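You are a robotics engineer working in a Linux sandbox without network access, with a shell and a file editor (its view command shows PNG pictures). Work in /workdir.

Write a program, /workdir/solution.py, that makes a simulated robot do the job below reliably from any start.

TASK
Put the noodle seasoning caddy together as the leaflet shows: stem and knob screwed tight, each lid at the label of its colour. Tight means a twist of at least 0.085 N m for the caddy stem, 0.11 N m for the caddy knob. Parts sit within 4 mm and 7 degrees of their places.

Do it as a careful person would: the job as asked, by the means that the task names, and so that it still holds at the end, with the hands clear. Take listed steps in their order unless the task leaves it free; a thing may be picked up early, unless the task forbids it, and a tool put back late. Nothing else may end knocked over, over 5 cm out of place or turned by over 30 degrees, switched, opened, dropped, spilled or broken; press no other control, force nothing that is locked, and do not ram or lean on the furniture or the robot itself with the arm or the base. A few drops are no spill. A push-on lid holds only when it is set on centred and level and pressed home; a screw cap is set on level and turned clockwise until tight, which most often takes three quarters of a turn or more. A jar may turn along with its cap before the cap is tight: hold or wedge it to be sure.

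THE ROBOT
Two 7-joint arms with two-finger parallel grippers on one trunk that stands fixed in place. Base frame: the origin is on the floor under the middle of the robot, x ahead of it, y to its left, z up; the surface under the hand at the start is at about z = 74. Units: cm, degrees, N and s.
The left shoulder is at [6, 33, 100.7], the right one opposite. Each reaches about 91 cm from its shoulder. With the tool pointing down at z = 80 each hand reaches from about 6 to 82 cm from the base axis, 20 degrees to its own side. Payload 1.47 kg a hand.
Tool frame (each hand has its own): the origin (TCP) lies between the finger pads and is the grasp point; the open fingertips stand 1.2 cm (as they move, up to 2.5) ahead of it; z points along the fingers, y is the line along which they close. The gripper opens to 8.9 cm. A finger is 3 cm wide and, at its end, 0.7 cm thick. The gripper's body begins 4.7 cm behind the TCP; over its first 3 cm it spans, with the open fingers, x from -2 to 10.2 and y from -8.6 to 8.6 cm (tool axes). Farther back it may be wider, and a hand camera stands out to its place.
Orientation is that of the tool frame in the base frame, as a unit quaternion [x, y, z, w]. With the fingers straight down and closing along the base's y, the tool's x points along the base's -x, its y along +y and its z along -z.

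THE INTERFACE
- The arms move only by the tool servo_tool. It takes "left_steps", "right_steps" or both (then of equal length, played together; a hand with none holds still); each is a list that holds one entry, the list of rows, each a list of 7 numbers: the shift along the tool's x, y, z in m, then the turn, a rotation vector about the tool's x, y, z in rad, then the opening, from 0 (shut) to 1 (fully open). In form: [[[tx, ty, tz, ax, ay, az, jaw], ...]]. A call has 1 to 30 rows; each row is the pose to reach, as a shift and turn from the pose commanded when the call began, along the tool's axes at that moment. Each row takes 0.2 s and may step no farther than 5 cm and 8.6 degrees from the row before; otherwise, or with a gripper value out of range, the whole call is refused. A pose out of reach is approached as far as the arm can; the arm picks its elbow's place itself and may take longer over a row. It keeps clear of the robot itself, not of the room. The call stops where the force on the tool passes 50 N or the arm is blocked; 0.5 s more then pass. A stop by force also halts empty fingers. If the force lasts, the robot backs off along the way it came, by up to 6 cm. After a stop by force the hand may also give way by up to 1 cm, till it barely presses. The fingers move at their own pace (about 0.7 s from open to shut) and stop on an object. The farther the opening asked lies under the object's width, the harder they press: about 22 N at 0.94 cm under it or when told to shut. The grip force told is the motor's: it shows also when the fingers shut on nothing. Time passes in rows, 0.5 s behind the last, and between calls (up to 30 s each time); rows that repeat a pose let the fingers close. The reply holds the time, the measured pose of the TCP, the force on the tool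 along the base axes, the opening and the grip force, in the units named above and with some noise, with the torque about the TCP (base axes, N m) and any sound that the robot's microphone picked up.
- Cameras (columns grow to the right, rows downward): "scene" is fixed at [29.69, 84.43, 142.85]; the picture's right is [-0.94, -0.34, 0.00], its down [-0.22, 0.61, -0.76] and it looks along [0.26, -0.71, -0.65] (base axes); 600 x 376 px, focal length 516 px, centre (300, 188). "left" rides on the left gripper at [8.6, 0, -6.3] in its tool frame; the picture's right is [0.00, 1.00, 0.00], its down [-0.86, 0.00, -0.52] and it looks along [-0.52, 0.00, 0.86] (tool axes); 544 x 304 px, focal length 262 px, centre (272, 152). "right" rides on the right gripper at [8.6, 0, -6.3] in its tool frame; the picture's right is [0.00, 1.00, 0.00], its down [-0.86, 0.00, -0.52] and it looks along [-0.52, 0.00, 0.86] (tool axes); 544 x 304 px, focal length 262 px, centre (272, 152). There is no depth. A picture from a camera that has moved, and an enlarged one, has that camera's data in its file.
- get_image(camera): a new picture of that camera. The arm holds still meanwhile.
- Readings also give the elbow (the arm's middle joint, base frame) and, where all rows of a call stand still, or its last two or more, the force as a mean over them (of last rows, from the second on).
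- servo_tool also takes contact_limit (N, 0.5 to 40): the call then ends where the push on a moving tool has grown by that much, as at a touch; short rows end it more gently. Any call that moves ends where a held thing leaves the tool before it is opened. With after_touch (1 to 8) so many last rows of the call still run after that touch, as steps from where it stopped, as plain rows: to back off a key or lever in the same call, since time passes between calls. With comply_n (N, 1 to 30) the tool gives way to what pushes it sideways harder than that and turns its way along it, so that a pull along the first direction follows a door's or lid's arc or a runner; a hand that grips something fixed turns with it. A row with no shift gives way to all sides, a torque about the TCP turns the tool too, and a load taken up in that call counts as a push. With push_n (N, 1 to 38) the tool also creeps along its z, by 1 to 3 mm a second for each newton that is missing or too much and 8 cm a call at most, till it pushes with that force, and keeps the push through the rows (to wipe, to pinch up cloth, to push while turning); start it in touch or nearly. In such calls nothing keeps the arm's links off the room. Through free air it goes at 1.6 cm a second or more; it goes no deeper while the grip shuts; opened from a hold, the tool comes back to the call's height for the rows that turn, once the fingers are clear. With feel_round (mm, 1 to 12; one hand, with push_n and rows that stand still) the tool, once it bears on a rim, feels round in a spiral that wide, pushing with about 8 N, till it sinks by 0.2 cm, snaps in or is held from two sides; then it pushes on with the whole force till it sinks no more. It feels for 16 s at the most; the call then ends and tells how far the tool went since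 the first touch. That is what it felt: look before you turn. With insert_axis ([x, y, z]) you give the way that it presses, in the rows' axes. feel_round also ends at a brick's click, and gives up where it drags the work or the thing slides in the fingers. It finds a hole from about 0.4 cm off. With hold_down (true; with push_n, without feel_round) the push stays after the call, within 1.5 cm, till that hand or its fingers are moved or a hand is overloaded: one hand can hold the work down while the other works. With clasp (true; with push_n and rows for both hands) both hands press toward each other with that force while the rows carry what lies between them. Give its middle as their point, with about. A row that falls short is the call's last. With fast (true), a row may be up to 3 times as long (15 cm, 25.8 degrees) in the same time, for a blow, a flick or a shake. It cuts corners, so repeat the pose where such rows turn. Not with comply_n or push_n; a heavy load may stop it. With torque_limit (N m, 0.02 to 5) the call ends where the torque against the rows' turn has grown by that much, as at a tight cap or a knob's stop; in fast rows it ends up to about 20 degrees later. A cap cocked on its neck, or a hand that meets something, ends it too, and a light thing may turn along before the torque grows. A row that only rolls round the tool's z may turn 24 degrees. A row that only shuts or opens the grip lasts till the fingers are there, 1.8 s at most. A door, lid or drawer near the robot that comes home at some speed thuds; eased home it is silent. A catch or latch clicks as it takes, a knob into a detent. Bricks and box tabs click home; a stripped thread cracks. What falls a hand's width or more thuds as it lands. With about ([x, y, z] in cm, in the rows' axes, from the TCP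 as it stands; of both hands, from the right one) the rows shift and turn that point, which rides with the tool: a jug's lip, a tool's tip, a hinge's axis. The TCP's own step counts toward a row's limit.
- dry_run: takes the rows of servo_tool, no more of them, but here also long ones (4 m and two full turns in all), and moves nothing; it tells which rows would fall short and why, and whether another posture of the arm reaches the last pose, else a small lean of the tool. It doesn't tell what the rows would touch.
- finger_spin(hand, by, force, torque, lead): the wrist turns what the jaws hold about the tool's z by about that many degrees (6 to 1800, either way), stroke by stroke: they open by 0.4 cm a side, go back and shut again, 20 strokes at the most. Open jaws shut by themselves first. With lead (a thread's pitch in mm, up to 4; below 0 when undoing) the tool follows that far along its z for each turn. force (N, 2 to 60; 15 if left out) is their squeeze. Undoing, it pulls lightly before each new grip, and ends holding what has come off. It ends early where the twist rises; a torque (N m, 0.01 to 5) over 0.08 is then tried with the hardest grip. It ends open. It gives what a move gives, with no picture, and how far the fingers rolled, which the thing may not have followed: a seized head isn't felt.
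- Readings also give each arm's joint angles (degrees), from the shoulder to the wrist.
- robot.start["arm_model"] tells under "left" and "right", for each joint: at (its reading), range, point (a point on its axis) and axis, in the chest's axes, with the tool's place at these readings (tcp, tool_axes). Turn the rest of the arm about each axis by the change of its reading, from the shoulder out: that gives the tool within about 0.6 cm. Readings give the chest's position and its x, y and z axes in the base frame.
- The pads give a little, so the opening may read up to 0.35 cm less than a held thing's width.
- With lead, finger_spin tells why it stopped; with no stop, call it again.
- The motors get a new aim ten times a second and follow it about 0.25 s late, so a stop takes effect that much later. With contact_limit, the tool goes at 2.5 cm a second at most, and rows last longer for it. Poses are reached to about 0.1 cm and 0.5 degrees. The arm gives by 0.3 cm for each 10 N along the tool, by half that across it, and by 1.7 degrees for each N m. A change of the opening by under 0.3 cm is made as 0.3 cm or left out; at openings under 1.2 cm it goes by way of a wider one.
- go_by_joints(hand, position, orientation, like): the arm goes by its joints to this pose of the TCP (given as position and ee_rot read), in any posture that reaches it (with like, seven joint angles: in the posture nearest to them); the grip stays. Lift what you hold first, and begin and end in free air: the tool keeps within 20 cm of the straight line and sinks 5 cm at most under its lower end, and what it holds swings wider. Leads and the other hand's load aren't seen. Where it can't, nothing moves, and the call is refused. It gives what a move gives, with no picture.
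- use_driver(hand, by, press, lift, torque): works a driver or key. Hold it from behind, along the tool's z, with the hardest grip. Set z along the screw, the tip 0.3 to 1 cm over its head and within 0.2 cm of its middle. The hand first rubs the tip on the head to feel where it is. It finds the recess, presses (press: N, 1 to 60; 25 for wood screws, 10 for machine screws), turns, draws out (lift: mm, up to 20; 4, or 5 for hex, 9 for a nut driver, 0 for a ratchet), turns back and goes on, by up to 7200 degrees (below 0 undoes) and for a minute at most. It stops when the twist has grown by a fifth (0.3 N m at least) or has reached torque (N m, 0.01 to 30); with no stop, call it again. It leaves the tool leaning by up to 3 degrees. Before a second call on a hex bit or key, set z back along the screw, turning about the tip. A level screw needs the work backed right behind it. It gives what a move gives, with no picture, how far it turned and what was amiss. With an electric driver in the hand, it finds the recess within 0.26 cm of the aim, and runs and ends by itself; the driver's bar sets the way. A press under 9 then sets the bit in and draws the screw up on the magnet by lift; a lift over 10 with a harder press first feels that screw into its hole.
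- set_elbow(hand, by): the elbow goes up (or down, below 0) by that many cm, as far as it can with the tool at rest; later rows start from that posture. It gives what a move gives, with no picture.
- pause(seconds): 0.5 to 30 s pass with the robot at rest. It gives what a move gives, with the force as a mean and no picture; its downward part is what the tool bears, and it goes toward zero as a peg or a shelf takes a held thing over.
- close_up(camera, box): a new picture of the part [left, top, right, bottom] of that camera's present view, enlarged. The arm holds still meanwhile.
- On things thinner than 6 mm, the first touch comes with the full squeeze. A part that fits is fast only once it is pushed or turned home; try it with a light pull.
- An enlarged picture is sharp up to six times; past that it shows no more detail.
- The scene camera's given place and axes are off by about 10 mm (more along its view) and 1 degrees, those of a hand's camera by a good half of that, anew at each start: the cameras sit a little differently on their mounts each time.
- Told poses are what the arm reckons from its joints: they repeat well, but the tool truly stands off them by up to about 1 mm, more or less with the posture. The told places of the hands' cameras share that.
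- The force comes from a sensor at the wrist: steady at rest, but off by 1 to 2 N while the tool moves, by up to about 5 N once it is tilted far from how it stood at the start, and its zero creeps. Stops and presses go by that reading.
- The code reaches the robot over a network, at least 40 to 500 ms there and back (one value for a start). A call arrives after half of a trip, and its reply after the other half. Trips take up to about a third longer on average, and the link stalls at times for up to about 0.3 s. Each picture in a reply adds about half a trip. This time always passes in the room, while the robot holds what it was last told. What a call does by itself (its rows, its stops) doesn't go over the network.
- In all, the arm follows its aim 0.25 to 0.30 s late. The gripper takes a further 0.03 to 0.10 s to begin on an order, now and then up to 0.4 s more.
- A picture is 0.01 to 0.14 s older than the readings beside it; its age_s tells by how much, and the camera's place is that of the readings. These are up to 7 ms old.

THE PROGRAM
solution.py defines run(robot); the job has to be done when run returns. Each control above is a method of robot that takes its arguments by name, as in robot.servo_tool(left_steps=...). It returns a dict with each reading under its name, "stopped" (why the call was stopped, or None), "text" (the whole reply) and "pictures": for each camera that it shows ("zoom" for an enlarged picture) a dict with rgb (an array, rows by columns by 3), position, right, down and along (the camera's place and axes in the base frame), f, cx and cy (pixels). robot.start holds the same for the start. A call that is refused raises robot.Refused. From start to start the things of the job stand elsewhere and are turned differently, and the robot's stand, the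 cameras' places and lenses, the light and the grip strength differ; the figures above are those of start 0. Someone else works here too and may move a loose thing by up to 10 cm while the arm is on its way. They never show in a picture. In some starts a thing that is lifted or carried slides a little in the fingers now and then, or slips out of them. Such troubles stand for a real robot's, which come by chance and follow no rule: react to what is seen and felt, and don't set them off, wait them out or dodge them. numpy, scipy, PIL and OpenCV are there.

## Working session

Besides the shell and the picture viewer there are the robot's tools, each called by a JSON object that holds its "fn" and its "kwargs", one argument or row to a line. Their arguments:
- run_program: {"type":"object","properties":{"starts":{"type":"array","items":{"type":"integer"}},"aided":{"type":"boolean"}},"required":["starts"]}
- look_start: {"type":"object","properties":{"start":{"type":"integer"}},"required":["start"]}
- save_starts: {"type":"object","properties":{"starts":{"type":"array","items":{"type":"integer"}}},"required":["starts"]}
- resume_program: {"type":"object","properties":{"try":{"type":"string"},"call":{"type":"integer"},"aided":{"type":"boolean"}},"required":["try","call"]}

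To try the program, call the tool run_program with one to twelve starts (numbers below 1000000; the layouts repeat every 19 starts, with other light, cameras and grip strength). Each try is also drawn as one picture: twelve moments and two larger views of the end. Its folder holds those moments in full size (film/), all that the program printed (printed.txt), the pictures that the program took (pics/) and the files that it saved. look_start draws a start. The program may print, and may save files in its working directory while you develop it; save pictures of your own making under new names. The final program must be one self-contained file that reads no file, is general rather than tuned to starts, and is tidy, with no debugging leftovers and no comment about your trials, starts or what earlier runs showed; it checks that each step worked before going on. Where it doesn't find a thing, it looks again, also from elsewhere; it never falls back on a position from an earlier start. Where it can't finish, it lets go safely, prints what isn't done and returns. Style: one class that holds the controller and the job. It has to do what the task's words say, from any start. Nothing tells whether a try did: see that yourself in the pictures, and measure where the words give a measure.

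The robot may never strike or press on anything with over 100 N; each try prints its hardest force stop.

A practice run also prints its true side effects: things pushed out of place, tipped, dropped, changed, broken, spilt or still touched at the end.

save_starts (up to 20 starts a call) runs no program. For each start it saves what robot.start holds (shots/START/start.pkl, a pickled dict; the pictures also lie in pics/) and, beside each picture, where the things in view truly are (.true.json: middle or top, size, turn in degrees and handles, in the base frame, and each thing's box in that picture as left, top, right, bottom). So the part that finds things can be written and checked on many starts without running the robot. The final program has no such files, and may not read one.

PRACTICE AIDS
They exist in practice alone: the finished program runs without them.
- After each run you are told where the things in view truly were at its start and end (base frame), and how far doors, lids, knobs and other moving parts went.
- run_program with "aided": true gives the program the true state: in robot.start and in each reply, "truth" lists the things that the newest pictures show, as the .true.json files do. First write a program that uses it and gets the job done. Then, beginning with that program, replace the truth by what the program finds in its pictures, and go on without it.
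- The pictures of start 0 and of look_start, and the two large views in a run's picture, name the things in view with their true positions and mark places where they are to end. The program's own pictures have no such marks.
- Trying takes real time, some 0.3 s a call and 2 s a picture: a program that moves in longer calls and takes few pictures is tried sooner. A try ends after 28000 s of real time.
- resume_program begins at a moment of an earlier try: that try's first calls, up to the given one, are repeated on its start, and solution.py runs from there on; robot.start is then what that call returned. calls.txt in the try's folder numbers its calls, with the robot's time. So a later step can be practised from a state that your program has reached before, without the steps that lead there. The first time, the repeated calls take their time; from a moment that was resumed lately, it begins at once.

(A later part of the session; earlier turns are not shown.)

```bash
cd /workdir; cat src/5_hand.py src/6_plan.py src/7_robot.py
```

```text
# ---------------------------------------------------------------- the hand and the room it needs

HANDS = ("left", "right")
SHOULDER = {"left": np.array([6, 33, 100.7]), "right": np.array([6, -33, 100.7])}
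UPPER_ARM, FOREARM, ELBOW_KINK, WRIST_BEHIND, WRIST_ASIDE = 29.7, 35.2, 12.6, 24.7, 7.6
OTHER, MIRROR = {"left": "right", "right": "left"}, {"left": 1, "right": -1}
LENS = frame((8.6, 0, -6.3), (0, -31.2, 0)) @ frame(turn=90 * UP)
OPEN, HIGH = 8.9, 106.0
PARKS = {"left": tool_pose((28, 56, 110), 45), "right": tool_pose((28, -34, 110), 0)}
SURVEY = {"left": ((44, 22), (72, 22), (72, 48), (44, 48)), "right": ((44, -20), (72, -20), (72, 2), (44, 2))}
# Views for measuring a camera: its roll and distance, and how far and which way the tool leans.
CALIBRATION = ((0, 32, 22, 0), (85, 35, 20, 90), (145, 32, 0, 0), (60, 40, 0, 0), (-30, 40, 0, 0), (-85, 32, 20, -90),
               (-145, 35, 0, 0))
PARK_ROOM = {"left": ((0, 42), (49, 84)), "right": ((0, 41), (-64, -27))}


def fingertip(opening):
    """How far the fingertips stand ahead of the TCP: they swing on links as they close."""
    return np.sqrt(5.5 ** 2 - (opening / 2 - 0.9) ** 2) - 2.95


def finger_solids(opening):
    pad, tip = opening / 2, fingertip(opening)
    knee_y, knee_z = (np.interp(opening, (0, 3.3, 6.2, OPEN), ends)
                      for ends in ((5.2, 6.7, 7.9, 8.7), (-3.7, -4.4, -5.5, -6.8)))
    link = [(pad + 1.4, tip - 4.2), (knee_y, knee_z), (pad + 0.3, tip - 6.5), (5.2, knee_z - 2.6)]
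    finger = [lattice((-1.65, 1.65), (pad, pad + 0.7), (tip - 4.05, tip)),
              lattice((-1.1, 1.1), (pad + 0.7, pad + 1.45), (tip - 4.2, tip - 0.9)),
              lattice((-1.45, 1.45), (pad, pad + 1.6), (-4.7, tip - 3.8)),
              np.array([(x, y, z) for x in (-0.8, 0.8) for y, z in link])]
    return finger + [solid * (1, -1, 1) for solid in finger]


def skin(corners, spacing):
    """Points all over the faces of a solid with eight corners, which come in a lattice's order."""
    block = np.reshape(corners, (2, 2, 2, 3))
    counts = [2 + int(np.linalg.norm(np.diff(block, axis=axis), axis=-1).max() / spacing) for axis in range(3)]
    shares = [np.linspace((1, 0), (0, 1), count) for count in counts]
    outer = np.ones(counts, bool)
    outer[1:-1, 1:-1, 1:-1] = False
    return np.einsum("ai,bj,ck,ijkx->abcx", *shares, block)[outer]


BODY = np.vstack([
    skin([(x, y, z) for x0, x1 in ((-3.8, -2.1), (3.8, 2.8)) for y in (-5.2, 5.2)
          for x, z in ((x0, -15.5), (x1, -4.7))], 1.3),
    skin(lattice((-5.8, -3.3), (-1.75, 1.75), (-12.1, -8.1)), 1.2),
    skin([(x, y, z) for y in (-1.6, 1.6) for x, z in ((7.4, -7.9), (9.7, -6.3), (9.1, -9.9), (11.3, -8.6))], 1.2),
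    np.linspace((3.7, 0, -11.5), (8, 0, -8.6), 6),
    *(circle(5, z, 16) for z in range(-30, -15, 2))])


def finger_points(*openings):
    """Points on the fingers at these openings, densest at their tips."""
    solids = [solid for opening in openings for solid in finger_solids(opening)]
    tips = [lattice(np.linspace(-1.65, 1.65, 12), side * (opening / 2 + np.array([0, 0.35, 0.7])), [fingertip(opening)])
            for opening in openings for side in (-1, 1)]
    return np.vstack([skin(solid, 1.1) for solid in solids] + tips)


def spare_reach(hand, poses):
    """How much farther the arm could stretch with the tool at these poses."""
    along = poses[..., :3, 2]
    line = poses[..., :3, 3] - WRIST_BEHIND * along - SHOULDER[hand]
    aside = np.linalg.norm(np.cross(line, along), axis=-1) - WRIST_ASIDE
    return UPPER_ARM + FOREARM - np.hypot(aside, dot(line, along)[..., 0])


def within_reach(hand, poses, spare=0.4):
    """The poses, drawn level toward the shoulder as far as that is needed to reach them."""
    poses = poses.copy()
    for _ in range(8):
        inward = unit((SHOULDER[hand] - poses[..., :3, 3] + WRIST_BEHIND * poses[..., :3, 2]) * (1, 1, 0))
        poses[..., :3, 3] += np.maximum(spare - spare_reach(hand, poses), 0)[..., None] * inward
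    return poses


def station_poses(hand, stations):
    """The tool poses, kept within reach, for rows of x, y, z, yaw and lean."""
    return within_reach(hand, np.array([tool_pose(row[:3], row[3], row[4:]) for row in stations]))


def posture(hand, poses):
    """Roughly how the arm stands at these poses with its elbow up.

    roll is the camera's direction, counted from straight away from the forearm: the joint ends near
    180. bend is the angle between forearm and tool, below 0 where the wrist would have to flip over.
    """
    across, closing, along, tcp = (poses[..., :3, column] for column in range(4))
    heel = tcp - WRIST_BEHIND * along
    forearm = unit(heel - SHOULDER[hand])
    for _ in range(4):
        ahead = unit(forearm - dot(forearm, along) * along)
        wrist = heel - WRIST_ASIDE * ahead
        line = wrist - SHOULDER[hand]
        length = np.sqrt(dot(line, line))
        corner = np.arccos(((FOREARM ** 2 + length ** 2 - UPPER_ARM ** 2) / (2 * FOREARM * length)).clip(-1, 1))
        dip = corner + np.radians(ELBOW_KINK) - np.arcsin(line[..., 2:] / length)
        outward = unit(line * (1, 1, 0))
        forearm = outward * np.cos(dip) - UP * np.sin(dip)
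    bend = np.degrees(np.arccos(dot(forearm, along).clip(-1, 1))) * np.sign(dot(ahead, outward) + 0.05)
    roll = np.degrees(np.arctan2(dot(ahead, closing), dot(ahead, across)))
    return SimpleNamespace(roll=roll[..., 0], bend=bend[..., 0], outward=outward,
                           joints=np.stack([heel, wrist, wrist - 10 * forearm], axis=-2))


def viewpoint(target, yaw, lean, distance, off_axis=22.0):
    """The tool pose from which its camera sees the target that far off, above the fingers."""
    pose = tool_pose((0, 0, 0), yaw, lean)
    ray = np.array([-np.sin(np.radians(off_axis)), 0, np.cos(np.radians(off_axis))])
    return shifted(pose, target - carry(pose, LENS[:3, 3] + distance * ray))


# ---------------------------------------------------------------- choosing grips

MARGINS = np.array([0.0, 0.1, 0.25, 0.5, 0.8, 1.2, 1.8])
FINE, FINE_CORNER, FINE_CELLS = 0.1, np.array([0.0, -65.0]), (1150, 1500)
SPINS = np.array([frame(turn=angle * UP) for angle in range(0, 360, 10)])
BALL = np.vstack([circle(7 * np.cos(dip), -7 * np.sin(dip), 12) for dip in (0, 0.5, 1.0, 1.4)])

HOVER = 9.0
TWISTS = {"stem": 0.085, "knob": 0.11}
PUSHED = (*PAINTS, "spoon")
# For each part: how far above its seat it can first touch, and how far above it counts as in.
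ENTRIES = {"stem": (1.1, 0.85), "knob": (1.1, 1.15), "pot": (1.5, 0.5), "lid": (0.8, 0.3), "spoon": (SPOON_LENGTH, 0.6)}
# For each part that stands: its width, and the heights at which the fingertips may take it, best first.
STANDING_GRIPS = {"stem": (1.6, [8.6]), "knob": (3.6, [1.0]), "pot": (5.4, [3.4, 4.4, 5.3]),
                  **dict.fromkeys(PAINTS, (5.5, [0.6]))}

# For each part that has fallen: where the fingertips take it, along the table from its origin and above the table.
FALLEN_GRIPS = {("stem", "lying"): (-8.0, 0.2), ("knob", "lying"): (-2.2, 0.9), ("knob", "upturned"): (0, 0.4),
                ("pot", "lying"): (-4.6, 1.7), ("pot", "upturned"): (0, 3.6),
                **{(paint, "upturned"): (0, 0.2) for paint in PAINTS}}
QUARTER_TURN = {"upturned": "lying", "lying": "standing"}


def columns(thing):
    """Convex pieces that between them hold a thing."""
    if thing.kind == "leaflet":
        return [carry(thing.pose, lattice((0.53 * z - 0.8, 19.3), (-21, 21), [z])) for z in range(1, 28)]
    return solids_of(thing.kind, thing.pose) + [carry(thing.pose, loop) for _, loop in SHAPES[thing.kind].marks]


def skyline(pieces):
    """For each margin, a map of the height under which a point comes that close to one of the pieces."""
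    maps = np.full((len(MARGINS) - 1, *FINE_CELLS), TABLE + 0.1, np.float32)
    for piece in sorted(pieces, key=lambda piece: piece[:, 2].max()):
        hull = cv2.convexHull(np.round((piece[:, :2] - FINE_CORNER) / FINE)[:, ::-1].astype(np.int32))
        for heights, margin in zip(maps, MARGINS[1:]):
            cv2.fillConvexPoly(heights, hull, piece[:, 2].max() + margin)
            cv2.polylines(heights, [hull], True, piece[:, 2].max() + margin, int(2 * margin / FINE))
    return maps


def clearance(sky, points):
    """The widest margin that each set of points keeps. What is clear also has a clear way straight up."""
    cells = np.round((points[..., :2] - FINE_CORNER) / FINE).astype(int).clip(0, np.array(FINE_CELLS) - 1)
    return MARGINS[(sky[:, cells[..., 0], cells[..., 1]] < points[..., 2]).all(axis=-1).sum(axis=0)]


def carry_all(poses, points):
    return points @ poses[:, :3, :3].transpose(0, 2, 1) + poses[:, None, :3, 3]


def hand_clearance(hand, poses, fingers, sky):
    wrist = (posture(hand, poses).joints[:, :, None] + BALL).reshape(len(poses), -1, 3)
    return clearance(sky, np.hstack([carry_all(poses, fingers), carry_all(poses, BODY) - 0.5 * UP, wrist]))


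def merits(hand, poses, fingers, sky):
    """How good these tool poses are, by the room round the hand and the ease of the arm; 0 is unfit."""
    arm, spare = posture(hand, poses), spare_reach(hand, poses)
    near = dot(arm.joints[:, 1] - SHOULDER[hand], arm.outward)[:, 0] < 16
    able = (spare > 0.8) & (abs(arm.roll) < 158) & (arm.bend > 20) & ~near
    ease = (1 - 0.3 * ramp(abs(arm.roll), 110, 160) - 0.02 * abs(arm.roll) / 160
            - 0.2 * ramp(spare, 2.5, 0.8) - 0.3 * ramp(arm.bend, 40, 20))
    result = np.zeros(len(poses))
    if able.any():
        result[able] = ease[able] * np.sqrt(np.minimum(hand_clearance(hand, poses[able], fingers, sky), 1.2) / 1.2)
    return result


def pinch(point, width, lean, turn=0, side=0):
    """The tool with the ends of its pads at a point, its fingers swung toward +x by lean."""
    pose = frame(turn=(side, 0, 0)) @ tool_pose((0, 0, 0), turn, (lean, 0))
    toward_lower_corner = -np.sign(pose[2, 0]) * min(abs(lean) / 22, 0.9)
    return shifted(pose, point - carry(pose, (toward_lower_corner, 0, fingertip(width))))


def above_table(poses, fingers):
    """The tool poses, raised as far as is needed to keep the fingers off the table."""
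    poses = poses.copy()
    poses[..., 2, 3] += np.maximum(TABLE + 0.25 - (poses[..., 2, :3] @ fingers.T).min(axis=-1) - poses[..., 2, 3], 0)
    return poses


def grip(pose, width, slack, worth, seats=False, short=0.0):
    """A way to hold a part. seats: it can be put in its place so, and is then let go that far short."""
    return SimpleNamespace(pose=pose, width=width, opening=width + slack, worth=worth - 0.15 * (slack <= 1),
                           seats=seats, short=short, fingers=finger_points(width + slack, width))


def standing_grips(kind):
    width, heights = STANDING_GRIPS[kind]
    return [grip(pinch((height + 0.012 * abs(lean)) * UP, width, lean), width, slack,
                 1 - 0.008 * abs(lean) - 0.08 * rank, lean == 0 or kind not in TWISTS)
            for rank, height in enumerate(heights) for lean in (0, 8, -8, 16, -16, 26, -26) for slack in (2.2, 1.0)]


def fallen_grips(kind, stance):
    """With the hand leaning well over, a part can be given a quarter turn; other grips only move it."""
    width, (along, height) = STANDING_GRIPS[kind][0], FALLEN_GRIPS[kind, stance]
    leans = (50, 58, 64, 42, 34, 0, 18, -18) + (-50, -58, -64, -42, -34) * (stance == "upturned")
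    rest = np.linalg.inv(resting_pose(kind, stance))
    return [grip(rest @ above_table(pinch(np.array([along, 0, TABLE + height]), width, lean, turn, side),
                                    finger_points(width)),
                 width, slack, 1 - 0.002 * abs(abs(lean) - 50) - 0.015 * abs(side))
            for lean in leans for turn in (0, 180) for side in (0, 12, -12) for slack in (2.2, 1.0)]


def spoon_grips():
    """By the head with the hand leaning well over, to be turned upright; by head or shank; by the head's two ends."""
    ways = [(-1.2, 2.5, lean, 0, side) for lean in (40, 50, 32) for side in (0, 8, -8)]
    ways += [(x, width, lean, turn, side) for x, width in ((-0.9, 2.5), (2.8, 0.3), (4.0, 0.3)) for turn in (0, 180)
             for lean in (0, 12, -12, 25, -25, -40) for side in (0, 10, -10, 19, -19)]
    rest, grips = np.linalg.inv(resting_pose("spoon", "lying")), []
    for x, width, lean, turn, side in ways:
        fingers = finger_points(width)
        pose = rest @ above_table(pinch(np.array([x, 0, TABLE]), width, lean, turn, side), fingers)
        seats, short = lean > 30, 0.2 - carry(pose, fingers)[:, 2].min()
        worth = 1 - 0.01 * abs(side) - 0.005 * abs(lean - 40 * seats) - 0.1 * max(x, 0)
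        grips += [grip(pose, width, slack, worth, seats, short) for slack in (1.8, 0.9)]
    return grips + [
        grip(rest @ frame((-0.56, 0, TABLE + 1.42), (side, 0, 0)) @ tool_pose((0, aside, fingertip(2.8)), turn),
             2.8, 1.6, 0.7 - 0.004 * abs(side) - 0.1 * abs(aside))
        for turn in (90, -90) for side in (0, 12, -12, 24, -24, 34, -34) for aside in (0, 0.7, -0.7)]


@cache
def grips_for(kind, stance):
    """All ways to hold a part that rests so, best first."""
    if kind == "spoon":
        grips = spoon_grips()
    else:
        grips = standing_grips(kind) if stance == "standing" else fallen_grips(kind, stance)
    return sorted(grips, key=lambda way: -way.worth)


def sides(stance):
    """The turns about its axis under which a part offers the same grips."""
    return SPINS[:1] if stance == "lying" else SPINS


def under(seat):
    """The seats that a seat rests on."""
    return [seat.base, *under(seat.base)] if seat and seat.base else []


def best_of(plans):
    return max(filter(None, plans), key=lambda plan: plan.worth, default=None)


# ---------------------------------------------------------------- the job

class CaddyBuilder:
    """The controller and the job. A step that goes wrong raises RuntimeError and is begun anew."""

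    def __init__(self, robot):
        self.robot = robot
        self.readings = dict(robot.start)
        self.jaw = dict.fromkeys(HANDS, OPEN)
        self.mount = {hand: np.eye(4) for hand in HANDS}
        self.white = {hand: table_colour(robot.start["pictures"][hand]["rgb"]) for hand in HANDS}
        self.parked = set()
        self.tray = None
        self.loose = []
        self.seats = []
        self.beyond_parts = None
        self.load = None
        self.setbacks = 0
        self.refuted = []
        self.tried = Counter()

    # ---- controls

    def call(self, control, **arguments):
        reply = getattr(self.robot, control)(**arguments)
        self.readings.update(reply)
        load = self.load
        if load and ("left the tool" in (reply.get("stopped") or "")
                     or self.readings[load.hand + "_opening"] < load.way.width - 1.0):
            self.load = None
            raise RuntimeError(f"the {load.kind} has left the fingers")
        return reply

    def tool(self, hand):
        pose = frame(self.readings[hand + "_position"])
        pose[:3, :3] = Rotation.from_quat(self.readings[hand + "_ee_rot"]).as_matrix()
        return pose

    def servo(self, hand, poses, **limits):
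        """Plays these poses as rows, and gives the reason if the call is stopped."""
        steps = np.linalg.inv(self.tool(hand)) @ np.array(poses)
        rows = np.column_stack([steps[:, :3, 3] / 100, Rotation.from_matrix(steps[:, :3, :3]).as_rotvec(),
                                np.full(len(steps), self.jaw[hand] / OPEN)])
        self.parked.discard(hand)
        return self.call("servo_tool", **{hand + "_steps": [rows.tolist()]}, **limits)["stopped"]

    def set_jaw(self, hand, opening):
        self.jaw[hand] = float(np.clip(opening, 0, OPEN))
        self.servo(hand, [self.tool(hand)] * 2)
        return self.readings[hand + "_opening"]

    def stations(self, hand, goal):
        """The tool's pose and the goal as rows of x, y, z, yaw and lean, the yaw unwound for the wrist."""
        roll = MIRROR[hand] * self.readings[hand + "_joint angles"][6]
        rows = []
        for pose in (self.tool(hand), goal):
            yaw, lean = yaw_and_lean(pose)
            arm = posture(hand, pose)
            stays = not rows or abs(wrap(yaw - rows[0][3])) < 12
            unwound = bearing(arm.outward) + (roll if stays else arm.roll)
            rows.append([*pose[:3, 3], unwound + wrap(yaw - unwound), *lean])
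        return np.array(rows)

    def follow(self, hand, start, end, stride=4.0, **limits):
        """Goes straight from one station to another, starting and ending gently."""
        step = end - start
        length = max(np.linalg.norm(step[:3]) / stride, (abs(step[3]) + np.linalg.norm(step[4:])) / 8)
        calls = int(length / 23) + 1
        share = np.linspace(0, 1, int(1.25 * length / calls) + 2)[1:]
        share -= 0.2 * np.sin(2 * np.pi * share) / (2 * np.pi)
        for index in range(calls):
            stopped = self.servo(hand, station_poses(hand, start + np.outer((index + share) / calls, step)), **limits)
            if stopped:
                return stopped
        return None

    def move(self, hand, goal, stride=4.0):
        stopped = self.follow(hand, *self.stations(hand, goal), stride)
        if stopped:
            raise RuntimeError(f"the {hand} hand was {stopped}")

    def rise(self, hand, height, stride=4.0):
        self.move(hand, shifted(self.tool(hand), height * UP), stride)

    def settle(self, hand, goal, point=(0, 0, 0)):
        """Moves to a pose nearby, till a point that rides with the tool is exactly in its place."""
        for _ in range(3):
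            self.move(hand, goal, 2.0)
            if np.linalg.norm(carry(self.tool(hand), point) - carry(goal, point)) < 0.05:
                return

    def feel_down(self, hand, depth, stride=0.2, force=4.0):
        """Lowers the tool that far at most. Tells whether it touched something."""
        goal = shifted(self.tool(hand), -depth * UP)
        return bool(self.follow(hand, *self.stations(hand, goal), stride, contact_limit=force))

    def press(self, hand, force):
        """Pushes straight down with that force, whichever way the tool leans."""
        if angle_between(self.tool(hand)[:3, 2], -UP) < 10:
            self.servo(hand, [self.tool(hand)] * 5, push_n=force)
        else:
            self.feel_down(hand, 0.8, 0.06, force - 2)

    def wiggle_in(self, hand):
        """Feels round under a light push till what bears on an edge sinks in."""
        tool = self.tool(hand)
        self.servo(hand, [tool] * 5, push_n=8, feel_round=3, insert_axis=(-tool[2, :3]).tolist())

    def jump(self, hand, goal):
        """Goes by the joints, high over the table, and ends with the elbow up."""
        if self.tool(hand)[2, 3] < HIGH - 1:
            self.rise(hand, HIGH - self.tool(hand)[2, 3])
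        arm = posture(hand, goal)
        like = [-MIRROR[hand] * bearing(arm.outward), 10, 0, 100, 0, 70, MIRROR[hand] * arm.roll]
        self.parked.discard(hand)
        stopped = self.call("go_by_joints", hand=hand, position=goal[:3, 3].tolist(), like=np.array(like).tolist(),
                            orientation=Rotation.from_matrix(goal[:3, :3]).as_quat().tolist())["stopped"]
        if stopped:
            raise RuntimeError(f"the {hand} hand was {stopped}")

    def park(self, hand):
        if hand not in self.parked:
            self.jump(hand, PARKS[hand])
            self.set_jaw(hand, 2.0)
            self.parked.add(hand)

    def raise_elbow(self, hand):
        """An elbow that has drifted sideways could meet a wall, and cramps the wrist."""
        elbow = self.readings[hand + "_elbow"] - SHOULDER[hand]
        if abs(np.cross(posture(hand, self.tool(hand)).outward, elbow)[2]) > 5:
            self.call("set_elbow", hand=hand, by=15)

    def travel(self, hand, goal, opening=None):
        """Goes up as far as is needed to clear everything, across, and down to the goal with that opening."""
        self.park(OTHER[hand])
        now = self.readings[hand + "_opening"]
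        sky, fingers = self.room(hand, slack=2.0), finger_points(now, opening or now)
        ends = self.stations(hand, goal)
        for level in np.arange(ends[:, 2].min(), 120, 1.5):
            raised = np.maximum(ends, np.where(np.arange(6) == 2, level, -np.inf))
            poses = station_poses(hand, np.linspace(*raised, 50))
            room = hand_clearance(hand, poses, fingers, sky)
            if self.load:
                cargo = np.vstack(solids_of(self.load.kind, self.load.pose))
                room = np.minimum(room, clearance(sky, carry_all(poses, cargo) - 0.8 * UP))
            if room.min() == MARGINS[-1]:
                break
        else:
            raise RuntimeError(f"the {hand} hand has no free way")
        for leg, (start, end) in enumerate(((ends[0], raised[0]), raised, (raised[1], ends[1]))):
            if leg == 2 and opening and abs(opening - now) > 0.2:
                self.set_jaw(hand, opening)
            if abs(end - start).max() > 0.05:
                among_things = leg != 1 and min(start[2], end[2]) < 100
                stopped = self.follow(hand, start, end, 1.0 if among_things else 4.0)
                if stopped:
                    raise RuntimeError(f"the {hand} hand was {stopped}")
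                self.raise_elbow(hand)
        if angle_between(self.tool(hand)[:3, 0], goal[:3, 0]) > 3 or gap(self.tool(hand)[:, 3], goal[:, 3]) > 1:
            raise RuntimeError(f"the {hand} hand fell short")

    def look(self, hand, at=None, radius=None):
        """A picture from the hand's camera, enlarged round a point if one is given."""
        tool = self.tool(hand)
        blockers = [carry(tool, solid) for solid in finger_solids(self.readings[hand + "_opening"])]
        if at is None:
            picture = self.call("get_image", camera=hand)["pictures"][hand]
        else:
            wide = self.robot.start["pictures"][hand]
            x, y, z = carry(np.linalg.inv(tool @ LENS @ self.mount[hand]), at)
            size = np.array(wide["rgb"].shape[1::-1])
            half = size / 2 * np.clip(2 * radius * wide["f"] / z / size[1], 1 / 6, 1)
            middle = np.clip(wide["f"] * np.array([x, y]) / z + (wide["cx"], wide["cy"]), half, size - half)
            box = np.r_[middle - half, middle + half].round().astype(int).tolist()
            picture = self.call("close_up", camera=hand, box=box)["pictures"]["zoom"]
        return make_view(picture, hand, self.white[hand], self.mount[hand], blockers)
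```

```bash
cd /workdir; cat src/8_look.py
```

```text
    # ---- knowing where things are

    def things(self):
        """Everything on the table, the parts that are in their places included."""
        placed = [seat for seat in self.seats if seat.filled]
        return [self.tray] * bool(self.tray) + self.loose + placed

    def room(self, hand, *without, slack=0.0):
        """The skyline that a hand has to clear: the things, the parked hand, and a wall that may stand at the right."""
        things = self.things()
        wall = min([-33] + [thing.pose[1, 3] for thing in things]) - 12 - slack
        xs, ys = PARK_ROOM[OTHER[hand]]
        fences = [lattice((0, 114), (-64, wall), [200]),
                  lattice(np.add(xs, (0, -slack)), np.add(ys, (slack, -slack)), [200])]
        return skyline(fences + [piece for thing in things if not any(thing is other for other in without)
                                 for piece in columns(thing)])

    def place_tray(self, pose):
        self.tray.pose = pose
        for seat in self.seats:
            seat.pose = pose @ seat.place

    def sweep(self, shift):
        """Pictures of the whole table from above."""
        views = []
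        for hand in ("right", "left"):
            self.park(OTHER[hand])
            for x, y in SURVEY[hand] + np.array(shift):
                yaw = bearing(np.array([x, y, 0]) - SHOULDER[hand])
                self.jump(hand, within_reach(hand, tool_pose((x, y, 110), yaw, 28 * heading(yaw)[:2]), 1.5))
                if self.jaw[hand] < OPEN:
                    self.set_jaw(hand, OPEN)
                views.append(self.look(hand))
        return views

    def find_tray(self, views):
        """Finds the tray where it was, or else anywhere, with the parts that it holds."""
        if self.seats and self.refit(self.tray, views, 0.4):
            return True
        placed = [seat for seat in self.seats if seat.filled]
        fits = []
        for _, place in candidates(views, *caddy_probes(self.seats) if self.seats else PROBES["tray"]):
            guess = thing_at("tray", resting_pose("tray", "standing", *place))
            hiders = [solid for seat in placed for solid in solids_of(seat.kind, guess.pose @ seat.place)]
            fits.append(fit(views, "tray", guess.pose, sliding(guess, 0.4), hiders))
        best = max(fits, key=lambda match: match.support)
        if best.support > 0.4:
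            self.tray = self.tray or thing_at("tray", best.pose)
            self.place_tray(best.pose)
        return best.support > 0.4

    def review_seats(self, views):
        """Sees which pots have their lids and which lids their spoons: one may have dropped in or come out."""
        for seat in reversed(self.seats):
            covered = any(other.filled and other.base is seat for other in self.seats)
            if seat.kind in PUSHED and seat.base.filled and not covered:
                hiders = hiders_of(seat, [other for other in self.seats if other.filled])
                seat.filled = fit(views, seat.kind, seat.pose, on_table(0.15), hiders).support > 0.45
                seat.done &= seat.filled

    def recognise(self, views):
        """Renews the list of things from these views, and gives the kinds that they don't show."""
        for view in views:
            view.pose = view.told @ self.mount[view.hand]
        if not self.find_tray(views):
            return ["tray"]
        self.review_seats(views)
        wanted = Counter(["leaflet", "block", *PARTS]) - Counter(seat.kind for seat in self.seats if seat.filled)
        sure, self.loose = [thing for thing in self.loose if thing.checked], []
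        for thing in find_all(views, wanted.elements(), self.things(), self.refuted, self.setbacks > 0):
            same = [old for old in sure if old.kind == thing.kind and gap(heart_of(old), heart_of(thing)) < 0.7]
            self.loose.append(same[0] if same else thing)
        return list((wanted - Counter(thing.kind for thing in self.loose)).elements())

    def survey(self):
        """Finds all things anew, looking from other places too if some are missing."""
        views = []
        for shift in ((0, 0), (-7, -9), (-5, 9)):
            views += self.sweep(shift)
            if not self.recognise(views):
                break
        if not self.tray:
            raise RuntimeError("the tray isn't to be seen")
        return views

    def calibrate(self, hand):
        """Measures how the hand's camera sits, on the tray or on the lids, whichever lies better for it."""
        marks = [thing for thing in self.things() if thing.kind in (PAINTS if hand == "right" else ["tray"])]
        target = min(marks or [self.tray], key=lambda thing: gap(thing.pose[:, 3], (46, -5)))
        middle, outward = target.pose[:3, 3] + 1.5 * UP, bearing(target.pose[:3, 3] - SHOULDER[hand])
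        views = []
        for roll, distance, lean, way in CALIBRATION:
            pose = viewpoint(middle, outward + roll, lean * heading(outward + way)[:2], distance)
            self.travel(hand, within_reach(hand, pose, 1.0), OPEN)
            views.append(self.look(hand, middle, 10.5))
        marks = [thing for thing in marks + [target] * (not marks) if gap(thing.pose[:, 3], middle) < 14]
        mount = camera_mount(views, marks, self.things())
        if mount is None:
            raise RuntimeError(f"the {hand} camera's views don't agree")
        self.mount[hand] = mount

    def lay_out_seats(self, views):
        """The places of all parts, in the leaflet's order."""
        rings = list(zip(RINGS, label_colours(views, self.tray.pose)))
        places = [("stem", TRAY_TOP * UP), ("knob", (TRAY_TOP + STEM_SHOULDER) * UP)]
        places += [("pot", ring) for ring, _ in rings]
        places += [(paint, ring + (POT_HEIGHT - LID_PLUG) * UP) for ring, paint in rings]
        places += [("spoon", ring + (POT_HEIGHT - LID_PLUG + LID_HEIGHT) * UP) for ring, _ in rings]
        for kind, place in places:
            below = [seat for seat in self.seats if gap(seat.place[:, 3], place) < 1]
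            self.seats.append(SimpleNamespace(kind=kind, place=frame(place), base=below[-1] if below else None,
                                              filled=False, done=False, turned=0))
        self.place_tray(self.tray.pose)
        self.beyond_parts = outside([middle_of(thing) for thing in self.things()])
        for thing in self.loose:
            thing.checked = thing.kind != "spoon"

    def refit(self, thing, views, shift):
        """Corrects a thing's pose from these views, and tells whether they show it."""
        hiders = hiders_of(thing, self.things())
        if self.load:
            hiders += solids_of(self.load.kind, self.load_pose())
        result = fit(views, thing.kind, thing.pose, sliding(thing, shift), hiders)
        if result.support < 0.4:
            return False
        if thing is self.tray:
            self.place_tray(result.pose)
        else:
            thing.pose = result.pose
        return True

    def inspect(self, thing):
        """Looks closely at a thing from the two sides from which it shows best."""
        points = np.array([solid.mean(axis=0) for solid in solids_of(thing.kind, thing.pose)])
        middle = points.mean(axis=0)
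        hand = min(HANDS, key=lambda hand: gap(middle, SHOULDER[hand]) - 4 * (hand not in self.parked))
        outward = heading(bearing(middle - SHOULDER[hand]))[:2]
        poses = np.array([viewpoint(middle, yaw, lean * heading(yaw)[:2] + reach * outward, 27)
                          for yaw in range(0, 360, 30) for lean in (0, 18) for reach in (0, 15, 30)])
        sky, lenses = self.room(hand, thing), (poses @ LENS)[:, :3, 3]
        rays = points[:, None] + np.linspace(0.05, 0.7, 30)[:, None] * (lenses[:, None, None] - points[:, None])
        worth = merits(hand, poses, finger_points(OPEN), self.room(hand)) * (0.02 + (clearance(sky, rays) > 0).mean(axis=1) ** 2)
        views = []
        for _ in range(2):
            best = worth.argmax()
            self.travel(hand, poses[best], OPEN)
            views.append(self.look(hand, middle, 8.5 if thing.kind == "stem" else 6.5))
            worth *= 0.05 + ramp(np.linalg.norm(lenses - lenses[best], axis=1), 3, 16)
        result = identify(views, thing, hiders_of(thing, self.things()))
        if result.support < (0.45 if thing.kind == "pot" else 0.58):
            self.refuted.append(thing)
            raise RuntimeError(f"the {thing.kind} isn't where it seemed to be")
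        thing.pose, thing.checked = result.pose, True

    def load_pose(self):
        return self.tool(self.load.hand) @ self.load.pose

    def see_load(self):
        """Measures how the held part sits in the fingers, and tells whether it showed there."""
        load, tool, pose = self.load, self.tool(self.load.hand), self.load_pose()
        corners = np.vstack(solids_of(load.kind, pose))
        views = [self.look(load.hand, middle_of(thing_at(load.kind, pose)), 1.2 + 0.5 * np.ptp(corners, axis=0).max())]
        if load.kind == "stem":
            views.append(self.look(load.hand, pose[:3, 3], 2.6))
        result = fit_held(views, load.kind, pose, tool)
        if result.support > 0.3:
            load.pose = np.linalg.inv(tool) @ result.pose
        return result.support > 0.3

    def see_tray(self, hand):
        """Follows the tray, which shifts as it is worked on and may have been moved."""
        view = self.look(hand)
        view.blockers += solids_of(self.load.kind, self.load_pose())
        if not self.find_tray([view]):
            raise RuntimeError("the tray isn't where it was")
```

```bash
cd /workdir; cat src/9_job.py
```

```text
    # ---- planning

    def plan(self, thing, goals, goal_worth=1.0, seat=None):
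        """The best hand and grip for taking a thing to one of the goal poses, or None."""
        best, stance = None, stance_of(thing)
        for hand in HANDS:
            sky = self.room(hand, thing, *under(seat))
            for way in grips_for(thing.kind, stance):
                enough, worth = best.worth if best else 0, way.worth * 0.5 ** (self.tried[id(way)] // 2)
                if worth <= enough or seat and not way.seats:
                    continue
                taking = merits(hand, above_table(thing.pose @ sides(stance) @ way.pose, way.fingers), way.fingers, sky)
                if worth * taking.max() <= enough:
                    continue
                ends = shifted(goals, way.short * bool(seat) * UP) @ way.pose
                putting = goal_worth * merits(hand, ends if seat else above_table(ends, way.fingers), way.fingers, sky)
                worth *= taking.max() * putting.max()
                if worth > enough:
                    best = SimpleNamespace(worth=worth, hand=hand, way=way, thing=thing, seat=seat,
                                           side=SPINS[taking.argmax()], goal=goals[putting.argmax()])
        return best

    def free_places(self, thing, stance):
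        """Poses on the table for a thing, each with its worth by the room round it and the way to it."""
        cells = np.argwhere(self.beyond_parts[::10, ::10] == 0) * 10
        poses = np.array([resting_pose(thing.kind, stance, *CORNER + CELL * cell, yaw)
                          for cell in cells for yaw in (range(0, 360, 30) if stance == "lying" else [0])])
        footprint = carry_all(poses, corners_of(thing.kind)[::4])[..., :2]
        bare = (self.room("left")[0] < TABLE + 0.2).astype(np.uint8)
        room = FINE * cv2.distanceTransform(bare, cv2.DIST_L2, 3)[tuple(((footprint - FINE_CORNER) / FINE).astype(int).T)]
        beyond = self.beyond_parts[tuple(((footprint - CORNER) / CELL).astype(int).clip(0, np.array(CELLS) - 1).T)]
        distances = np.linalg.norm(poses[:, :3, 3] - thing.pose[:3, 3], axis=1)
        worth = ramp(room.min(axis=0), 0.7, 4) * (beyond.max(axis=0) < 2) * (1 - 0.006 * distances)
        return poses[worth > 0], worth[worth > 0]

    def plan_moving(self, thing, stance):
        """A plan for setting a thing down in that stance, at a place from which it can well be taken on."""
        poses, worth = self.free_places(thing, stance)
        if len(poses) and stance in STANCES[thing.kind]:
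            way, sky = grips_for(thing.kind, stance)[0], self.room("left", thing)
            worth *= 0.05 + np.max([merits("left", poses @ side @ way.pose, way.fingers, sky)
                                    for side in sides(stance)[::6]], axis=0)
        spins = sides(stance)[::3]
        best = np.argsort(-worth)[:240 // len(spins)]
        goals = (poses[best, None] @ spins).reshape(-1, 4, 4)
        return self.plan(thing, goals, np.repeat(worth[best], len(spins))) if len(best) else None

    def plan_advance(self, thing, seat):
        """A plan for seating a part, or for turning it toward upright if it has fallen."""
        if stance_of(thing) == STANCES[thing.kind][0]:
            return self.plan(thing, seat.pose @ SPINS, seat=seat)
        return self.plan_moving(thing, QUARTER_TURN[stance_of(thing)])

    def plan_shifting(self, things):
        return best_of(self.plan_moving(thing, stance_of(thing)) for thing in things)

    def spoons_on(self, middle, radius):
        """The loose spoons that reach over a round place."""
        axis = np.outer(np.linspace(-SPOON_LENGTH + 0.4, 1.6, 12), UP)
        return [thing for thing in self.loose if thing.kind == "spoon"
                and min(gap(point, middle) for point in carry(thing.pose, axis)) < radius]

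    def next_plan(self, seats):
        """What to move next so that one of these seats gets its part."""
        kinds = {seat.kind for seat in seats}
        for thing in self.loose:
            if not thing.checked and thing.kind in STANCES:
                self.inspect(thing)
        parts = [thing for thing in self.loose if thing.kind in kinds]
        if not parts:
            raise RuntimeError(f"no {seats[0].kind} is to be seen")
        covered = [(middle_of(part), STANDING_GRIPS[part.kind][0] / 2) for part in parts if part.kind != "spoon"]
        covered += [(seat.pose[:3, 3], 3.3) for seat in self.seats if seat.kind == "pot" and not seat.filled]
        clearing = self.plan_shifting([spoon for place in covered for spoon in self.spoons_on(*place)])
        if clearing:
            return clearing
        direct = best_of(self.plan_advance(part, seat) for part in parts for seat in seats if part.kind == seat.kind)
        if direct and direct.worth > 0.3:
            return direct
        shifting = self.plan_shifting(parts)
        if direct and not (shifting and shifting.worth > 2 * direct.worth and "spoon" in kinds):
            return direct
        neighbours = [thing for thing in self.loose if thing.kind in STANCES and thing.kind not in kinds
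                      and min(gap(middle_of(thing), middle_of(part)) for part in parts) < 11]
        plan = shifting or self.plan_shifting(neighbours)
        if not plan:
            raise RuntimeError(f"no grip reaches the {seats[0].kind}")
        return plan

    # ---- handling

    def take(self, plan):
        """Picks a part up. Gives up, to plan anew, if a last close look shows that there is no room for the grip."""
        hand, way, thing = plan.hand, plan.way, plan.thing
        thing.pose = thing.pose @ plan.side
        self.travel(hand, within_reach(hand, shifted(thing.pose @ way.pose, HOVER * UP)), way.opening)
        view = self.look(hand)
        for other in self.things():
            if gap(middle_of(other), middle_of(thing)) < 22 and seems_gone(view, other, self.things()):
                other.checked = False
                raise RuntimeError(f"the {other.kind} has been moved")
        thing.checked = False
        size = np.ptp(corners_of(thing.kind), axis=0).max()
        if not self.refit(thing, [self.look(hand, middle_of(thing), 1.5 + size / 2)], 0.4):
            raise RuntimeError(f"the {thing.kind} isn't where it was")
        goal = above_table(thing.pose @ way.pose, way.fingers)
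        if not hand_clearance(hand, goal[None], way.fingers, self.room(hand, thing))[0]:
            thing.checked = True
            return False
        self.settle(hand, shifted(goal, 0.6 * HOVER * UP), (0, 0, 2))
        if self.feel_down(hand, self.tool(hand)[2, 3] - goal[2, 3], 0.45) and self.tool(hand)[2, 3] > goal[2, 3] + 0.25:
            raise RuntimeError(f"the fingers met something on their way to the {thing.kind}")
        if not -0.5 < self.set_jaw(hand, 0) - way.width < 0.4:
            self.set_jaw(hand, way.opening)
            raise RuntimeError(f"the fingers missed the {thing.kind}")
        self.loose = [other for other in self.loose if other is not thing]
        self.load = SimpleNamespace(hand=hand, kind=thing.kind, way=way, origin=thing.pose,
                                    pose=np.linalg.inv(self.tool(hand)) @ thing.pose)
        return True

    def let_go(self):
        """Opens the fingers, and gives the pose in which the part is left."""
        pose, load, self.load = self.load_pose(), self.load, None
        self.set_jaw(load.hand, load.way.width + 1.0)
        return pose

    def tool_for(self, pose, lift=0.0):
        """The tool's pose that has the held part at this pose, or that much above it."""
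        return shifted(pose, lift * UP) @ np.linalg.inv(self.load.pose)

    def set_down(self, goal):
        """Sets the held part on the table."""
        hand, kind = self.load.hand, self.load.kind
        self.travel(hand, within_reach(hand, self.tool_for(goal, 4)))
        if self.load.way.width > 1:
            self.see_load()
        self.move(hand, self.tool_for(goal, 3), 1.0)
        self.feel_down(hand, 3.3, 0.3, 3.0)
        x, y = self.let_go()[:2, 3]
        self.loose.append(thing_at(kind, shifted(goal, (x - goal[0, 3], y - goal[1, 3], 0))))
        self.rise(hand, HOVER, 1.5)

    def best_spin(self, seat, spin):
        """Which way round the held part goes in most easily. The way chosen before is kept if it will do."""
        load = self.load
        tools = self.tool_for(seat.pose @ SPINS, load.way.short)
        worth = merits(load.hand, tools, load.way.fingers, self.room(load.hand, *under(seat)))
        if seat.kind in TWISTS:
            worth *= ramp(abs(posture(load.hand, tools).roll - 110), 150, 0)
        if not worth.any():
            raise RuntimeError(f"the {seat.kind} can't be put in its place with this grip")
        return worth.argmax() if spin is None or worth[spin] < 0.5 * worth.max() else spin

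    def aim(self, seat, lift):
        """Holds the part that high over its seat, by sight."""
        hand, spin = self.load.hand, None
        for _ in range(4):
            spin = self.best_spin(seat, spin)
            self.travel(hand, within_reach(hand, self.tool_for(seat.pose @ SPINS[spin], lift + 2.5)))
            if not self.see_load():
                raise RuntimeError(f"the {seat.kind} doesn't show in the fingers")
            if seat.kind != "spoon":
                self.see_tray(hand)
            if gap(self.load_pose()[:, 3], seat.pose[:, 3]) < 1.5 and angle_between(self.load_pose()[:3, 2], UP) < 3:
                break
        if seat.kind == "spoon":
            self.move(hand, self.tool_for(seat.pose @ SPINS[spin], lift + 0.3), 1.0)
            self.see_load()
        if seat.kind in ("knob", "spoon"):
            if self.refit(seat.base, [self.look(hand, seat.pose[:3, 3], 4.5)], 0.12 if seat.kind == "knob" else 0.3):
                seat.pose[:2, 3] = seat.base.pose[:2, 3]
            elif seat.kind == "spoon":
                raise RuntimeError(f"the {seat.base.kind} lid isn't where it was")
        lower_end = carry(self.load.pose, corners_of(seat.kind)[:, 2].min() * UP)
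        self.settle(hand, self.tool_for(seat.pose @ SPINS[spin], lift), lower_end)

    def fit_in(self, seat):
        """Lowers the held part into its seat, feeling for the way in if it lands on the edge."""
        hand, (entry, leeway) = self.load.hand, ENTRIES.get(seat.kind, ENTRIES["lid"])

        def height():
            return self.load_pose()[2, 3] - seat.pose[2, 3] - self.load.way.short

        for attempt in range(3):
            self.aim(seat, entry + 0.6)
            if seat.kind == "spoon":
                self.feel_down(hand, height(), 0.25, 2.5)
            else:
                self.feel_down(hand, height() + 0.5)
                if height() > leeway or attempt:
                    self.wiggle_in(hand)
                self.press(hand, 5 if seat.kind in TWISTS else 9)
            if height() < leeway:
                return
            self.rise(hand, entry + 1 - height(), 1.0)
        raise RuntimeError(f"the {seat.kind} won't go into its place")

    def start_thread(self, seat):
        """Gives the held part its first turn about its own axis, so that it stands when it is let go."""
        hand, width = self.load.hand, self.load.way.width
        seat.pose[:2, 3], self.load = self.load_pose()[:2, 3], None
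        tool = np.linalg.inv(seat.pose) @ self.tool(hand)
        self.servo(hand, [seat.pose @ frame(turn=-angle * UP) @ tool for angle in range(8, 241, 8)], push_n=5)
        self.set_jaw(hand, width + 0.8)

    def screw_tight(self, hand, seat):
        """Spins a part down its thread and tries it with a measured twist. One that binds too early is cocked."""
        (width, (height,)), needed = STANDING_GRIPS[seat.kind], TWISTS[seat.kind]
        yaw = yaw_and_lean(self.tool(hand))[0]
        self.settle(hand, pinch(seat.pose[:3, 3] + (height + 0.5) * UP, width, 0, yaw))
        for _ in range(6):
            if abs(self.set_jaw(hand, 0) - width) > 0.5:
                seat.filled = False
                raise RuntimeError(f"the {seat.kind} isn't in its place")
            reply = self.call("finger_spin", hand=hand, by=1080, force=15, torque=1.2 * needed, lead=1)
            self.jaw[hand] = self.readings[hand + "_opening"]
            seat.turned += abs(reply["fingers rolled"])
            if reply["stopped"] and seat.turned > 720 and self.twist(hand, 1.5 * needed) > 1.25 * needed:
                return
        raise RuntimeError(f"the {seat.kind} doesn't come tight")

    def twist(self, hand, torque):
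        """Turns the part clockwise up to that torque, bearing down so that the tray stays. Gives the torque reached."""
        here, opening = self.tool(hand), self.jaw[hand]
        if posture(hand, here).roll < -100:
            self.move(hand, here @ frame(turn=-90 * UP))
        self.set_jaw(hand, 0)
        self.rise(hand, -0.25)
        rest, reached = self.readings[hand + "_moment"][2], 0.0
        for _ in range(45):
            self.servo(hand, [self.tool(hand) @ frame(turn=0.8 * UP)] * 2)
            reached = max(reached, self.readings[hand + "_moment"][2] - rest)
            if reached > torque:
                break
        self.set_jaw(hand, opening)
        return reached

    def push_home(self, hand, seat):
        """Presses on a part's top with the shut fingers, and feels by its height whether it is home."""
        self.rise(hand, 4.5, 1.5)
        self.set_jaw(hand, 0)
        points = carry(self.tool(hand), finger_points(0))
        tip = points[points[:, 2] < points[:, 2].min() + 0.15].mean(axis=0) * (1, 1, 0) + points[:, 2].min() * UP
        home = shifted(self.tool(hand), seat.pose[:3, 3] + corners_of(seat.kind)[:, 2].max() * UP - tip)
        self.settle(hand, shifted(home, 1.6 * UP))
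        self.feel_down(hand, 2.4)
        if self.tool(hand)[2, 3] > home[2, 3] + 0.2:
            self.wiggle_in(hand)
        if not -0.5 < self.tool(hand)[2, 3] - home[2, 3] < 0.25:
            raise RuntimeError(f"the {seat.kind} isn't home")

    def make_fast(self, hand, seat):
        (self.screw_tight if seat.kind in TWISTS else self.push_home)(hand, seat)
        seat.done = True
        self.rise(hand, HOVER, 1.5)

    def return_to(self, seat, hand="left"):
        """Goes back to a part that is in its seat, to make it fast."""
        width, (height, *_) = STANDING_GRIPS[seat.kind] if seat.kind in TWISTS else (2.5, [SPOON_HEAD])
        tools = seat.pose @ SPINS @ pinch((height + 0.5) * UP, width, 0)
        goal = tools[merits(hand, tools, finger_points(width + 2), self.room(hand, seat, *under(seat))).argmax()]
        self.travel(hand, within_reach(hand, shifted(goal, 4.5 * UP)), width + 2)
        if seat.kind in TWISTS and self.feel_down(hand, 4.5, 0.45):
            raise RuntimeError(f"the fingers met something on their way to the {seat.kind}")
        self.make_fast(hand, seat)

    def carry_out(self, plan):
        hand, seat = plan.hand, plan.seat
        self.tried[id(plan.way)] += 1
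        if not self.take(plan):
            return
        if seat:
            self.fit_in(seat)
            seat.filled = True
            if seat.kind in TWISTS:
                self.start_thread(seat)
            else:
                self.let_go()
            if seat.kind in ("stem", "knob", "spoon"):
                self.make_fast(hand, seat)
            else:
                seat.done = True
                self.rise(hand, HOVER, 1.5)
        else:
            self.set_down(plan.goal)
        self.tried.clear()

    # ---- the whole job

    def free_hands(self):
        """Puts back what is held, and opens any fingers that may still be on something."""
        if self.load:
            self.set_down(self.load.origin)
        for hand in HANDS:
            if self.jaw[hand] == 0:
                self.set_jaw(hand, self.readings[hand + "_opening"] + 1.0)

    def open_seats(self):
        """The unfinished seats of the leaflet's first step that has any; of like ones, the farthest."""
        for kinds in (["stem"], ["knob"], ["pot"], PAINTS, ["spoon"]):
            seats = [seat for seat in self.seats if seat.kind in kinds and not seat.done]
            seats.sort(key=lambda seat: (not seat.filled, -gap(seat.pose[:, 3], SHOULDER["left"])))
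            if seats:
                return seats[:1] if len(kinds) == 1 else seats
        return []

    def work(self):
        """Looks where everything is, goes on with the job from there, and looks it over at the end."""
        self.free_hands()
        views = self.survey()
        if not self.seats:
            for hand in HANDS:
                self.calibrate(hand)
            self.recognise(views)
            self.lay_out_seats(views)
        for _ in range(50):
            seats = self.open_seats()
            if not seats:
                return
            if seats[0].filled:
                self.return_to(seats[0])
            else:
                self.carry_out(self.next_plan(seats))
            if not self.open_seats():
                self.survey()

    def lower_and_let_go(self):
        if self.load:
            self.feel_down(self.load.hand, self.tool(self.load.hand)[2, 3] - TABLE, 0.45, 3.0)
            self.let_go()

    def attempt(self, step, *arguments):
        """Runs a step, and tells whether it went through."""
        try:
            step(*arguments)
        except (RuntimeError, self.robot.Refused) as trouble:
            print("Setback:", trouble)
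            self.setbacks += 1
            return False
        return True

    def build(self):
        while self.setbacks < 16 and not self.attempt(self.work):
            pass
        if not self.attempt(self.free_hands):
            self.attempt(self.lower_and_let_go)
        for hand in HANDS:
            self.attempt(self.park, hand)
        missing = [seat.kind for seat in self.seats if not seat.done] if self.seats else PARTS
        names = [f"{kind} lid" if kind in PAINTS else kind for kind in missing]
        print("Not done: " + ", ".join(names) if names else "The caddy is put together.")


def run(robot):
    CaddyBuilder(robot).build()
```

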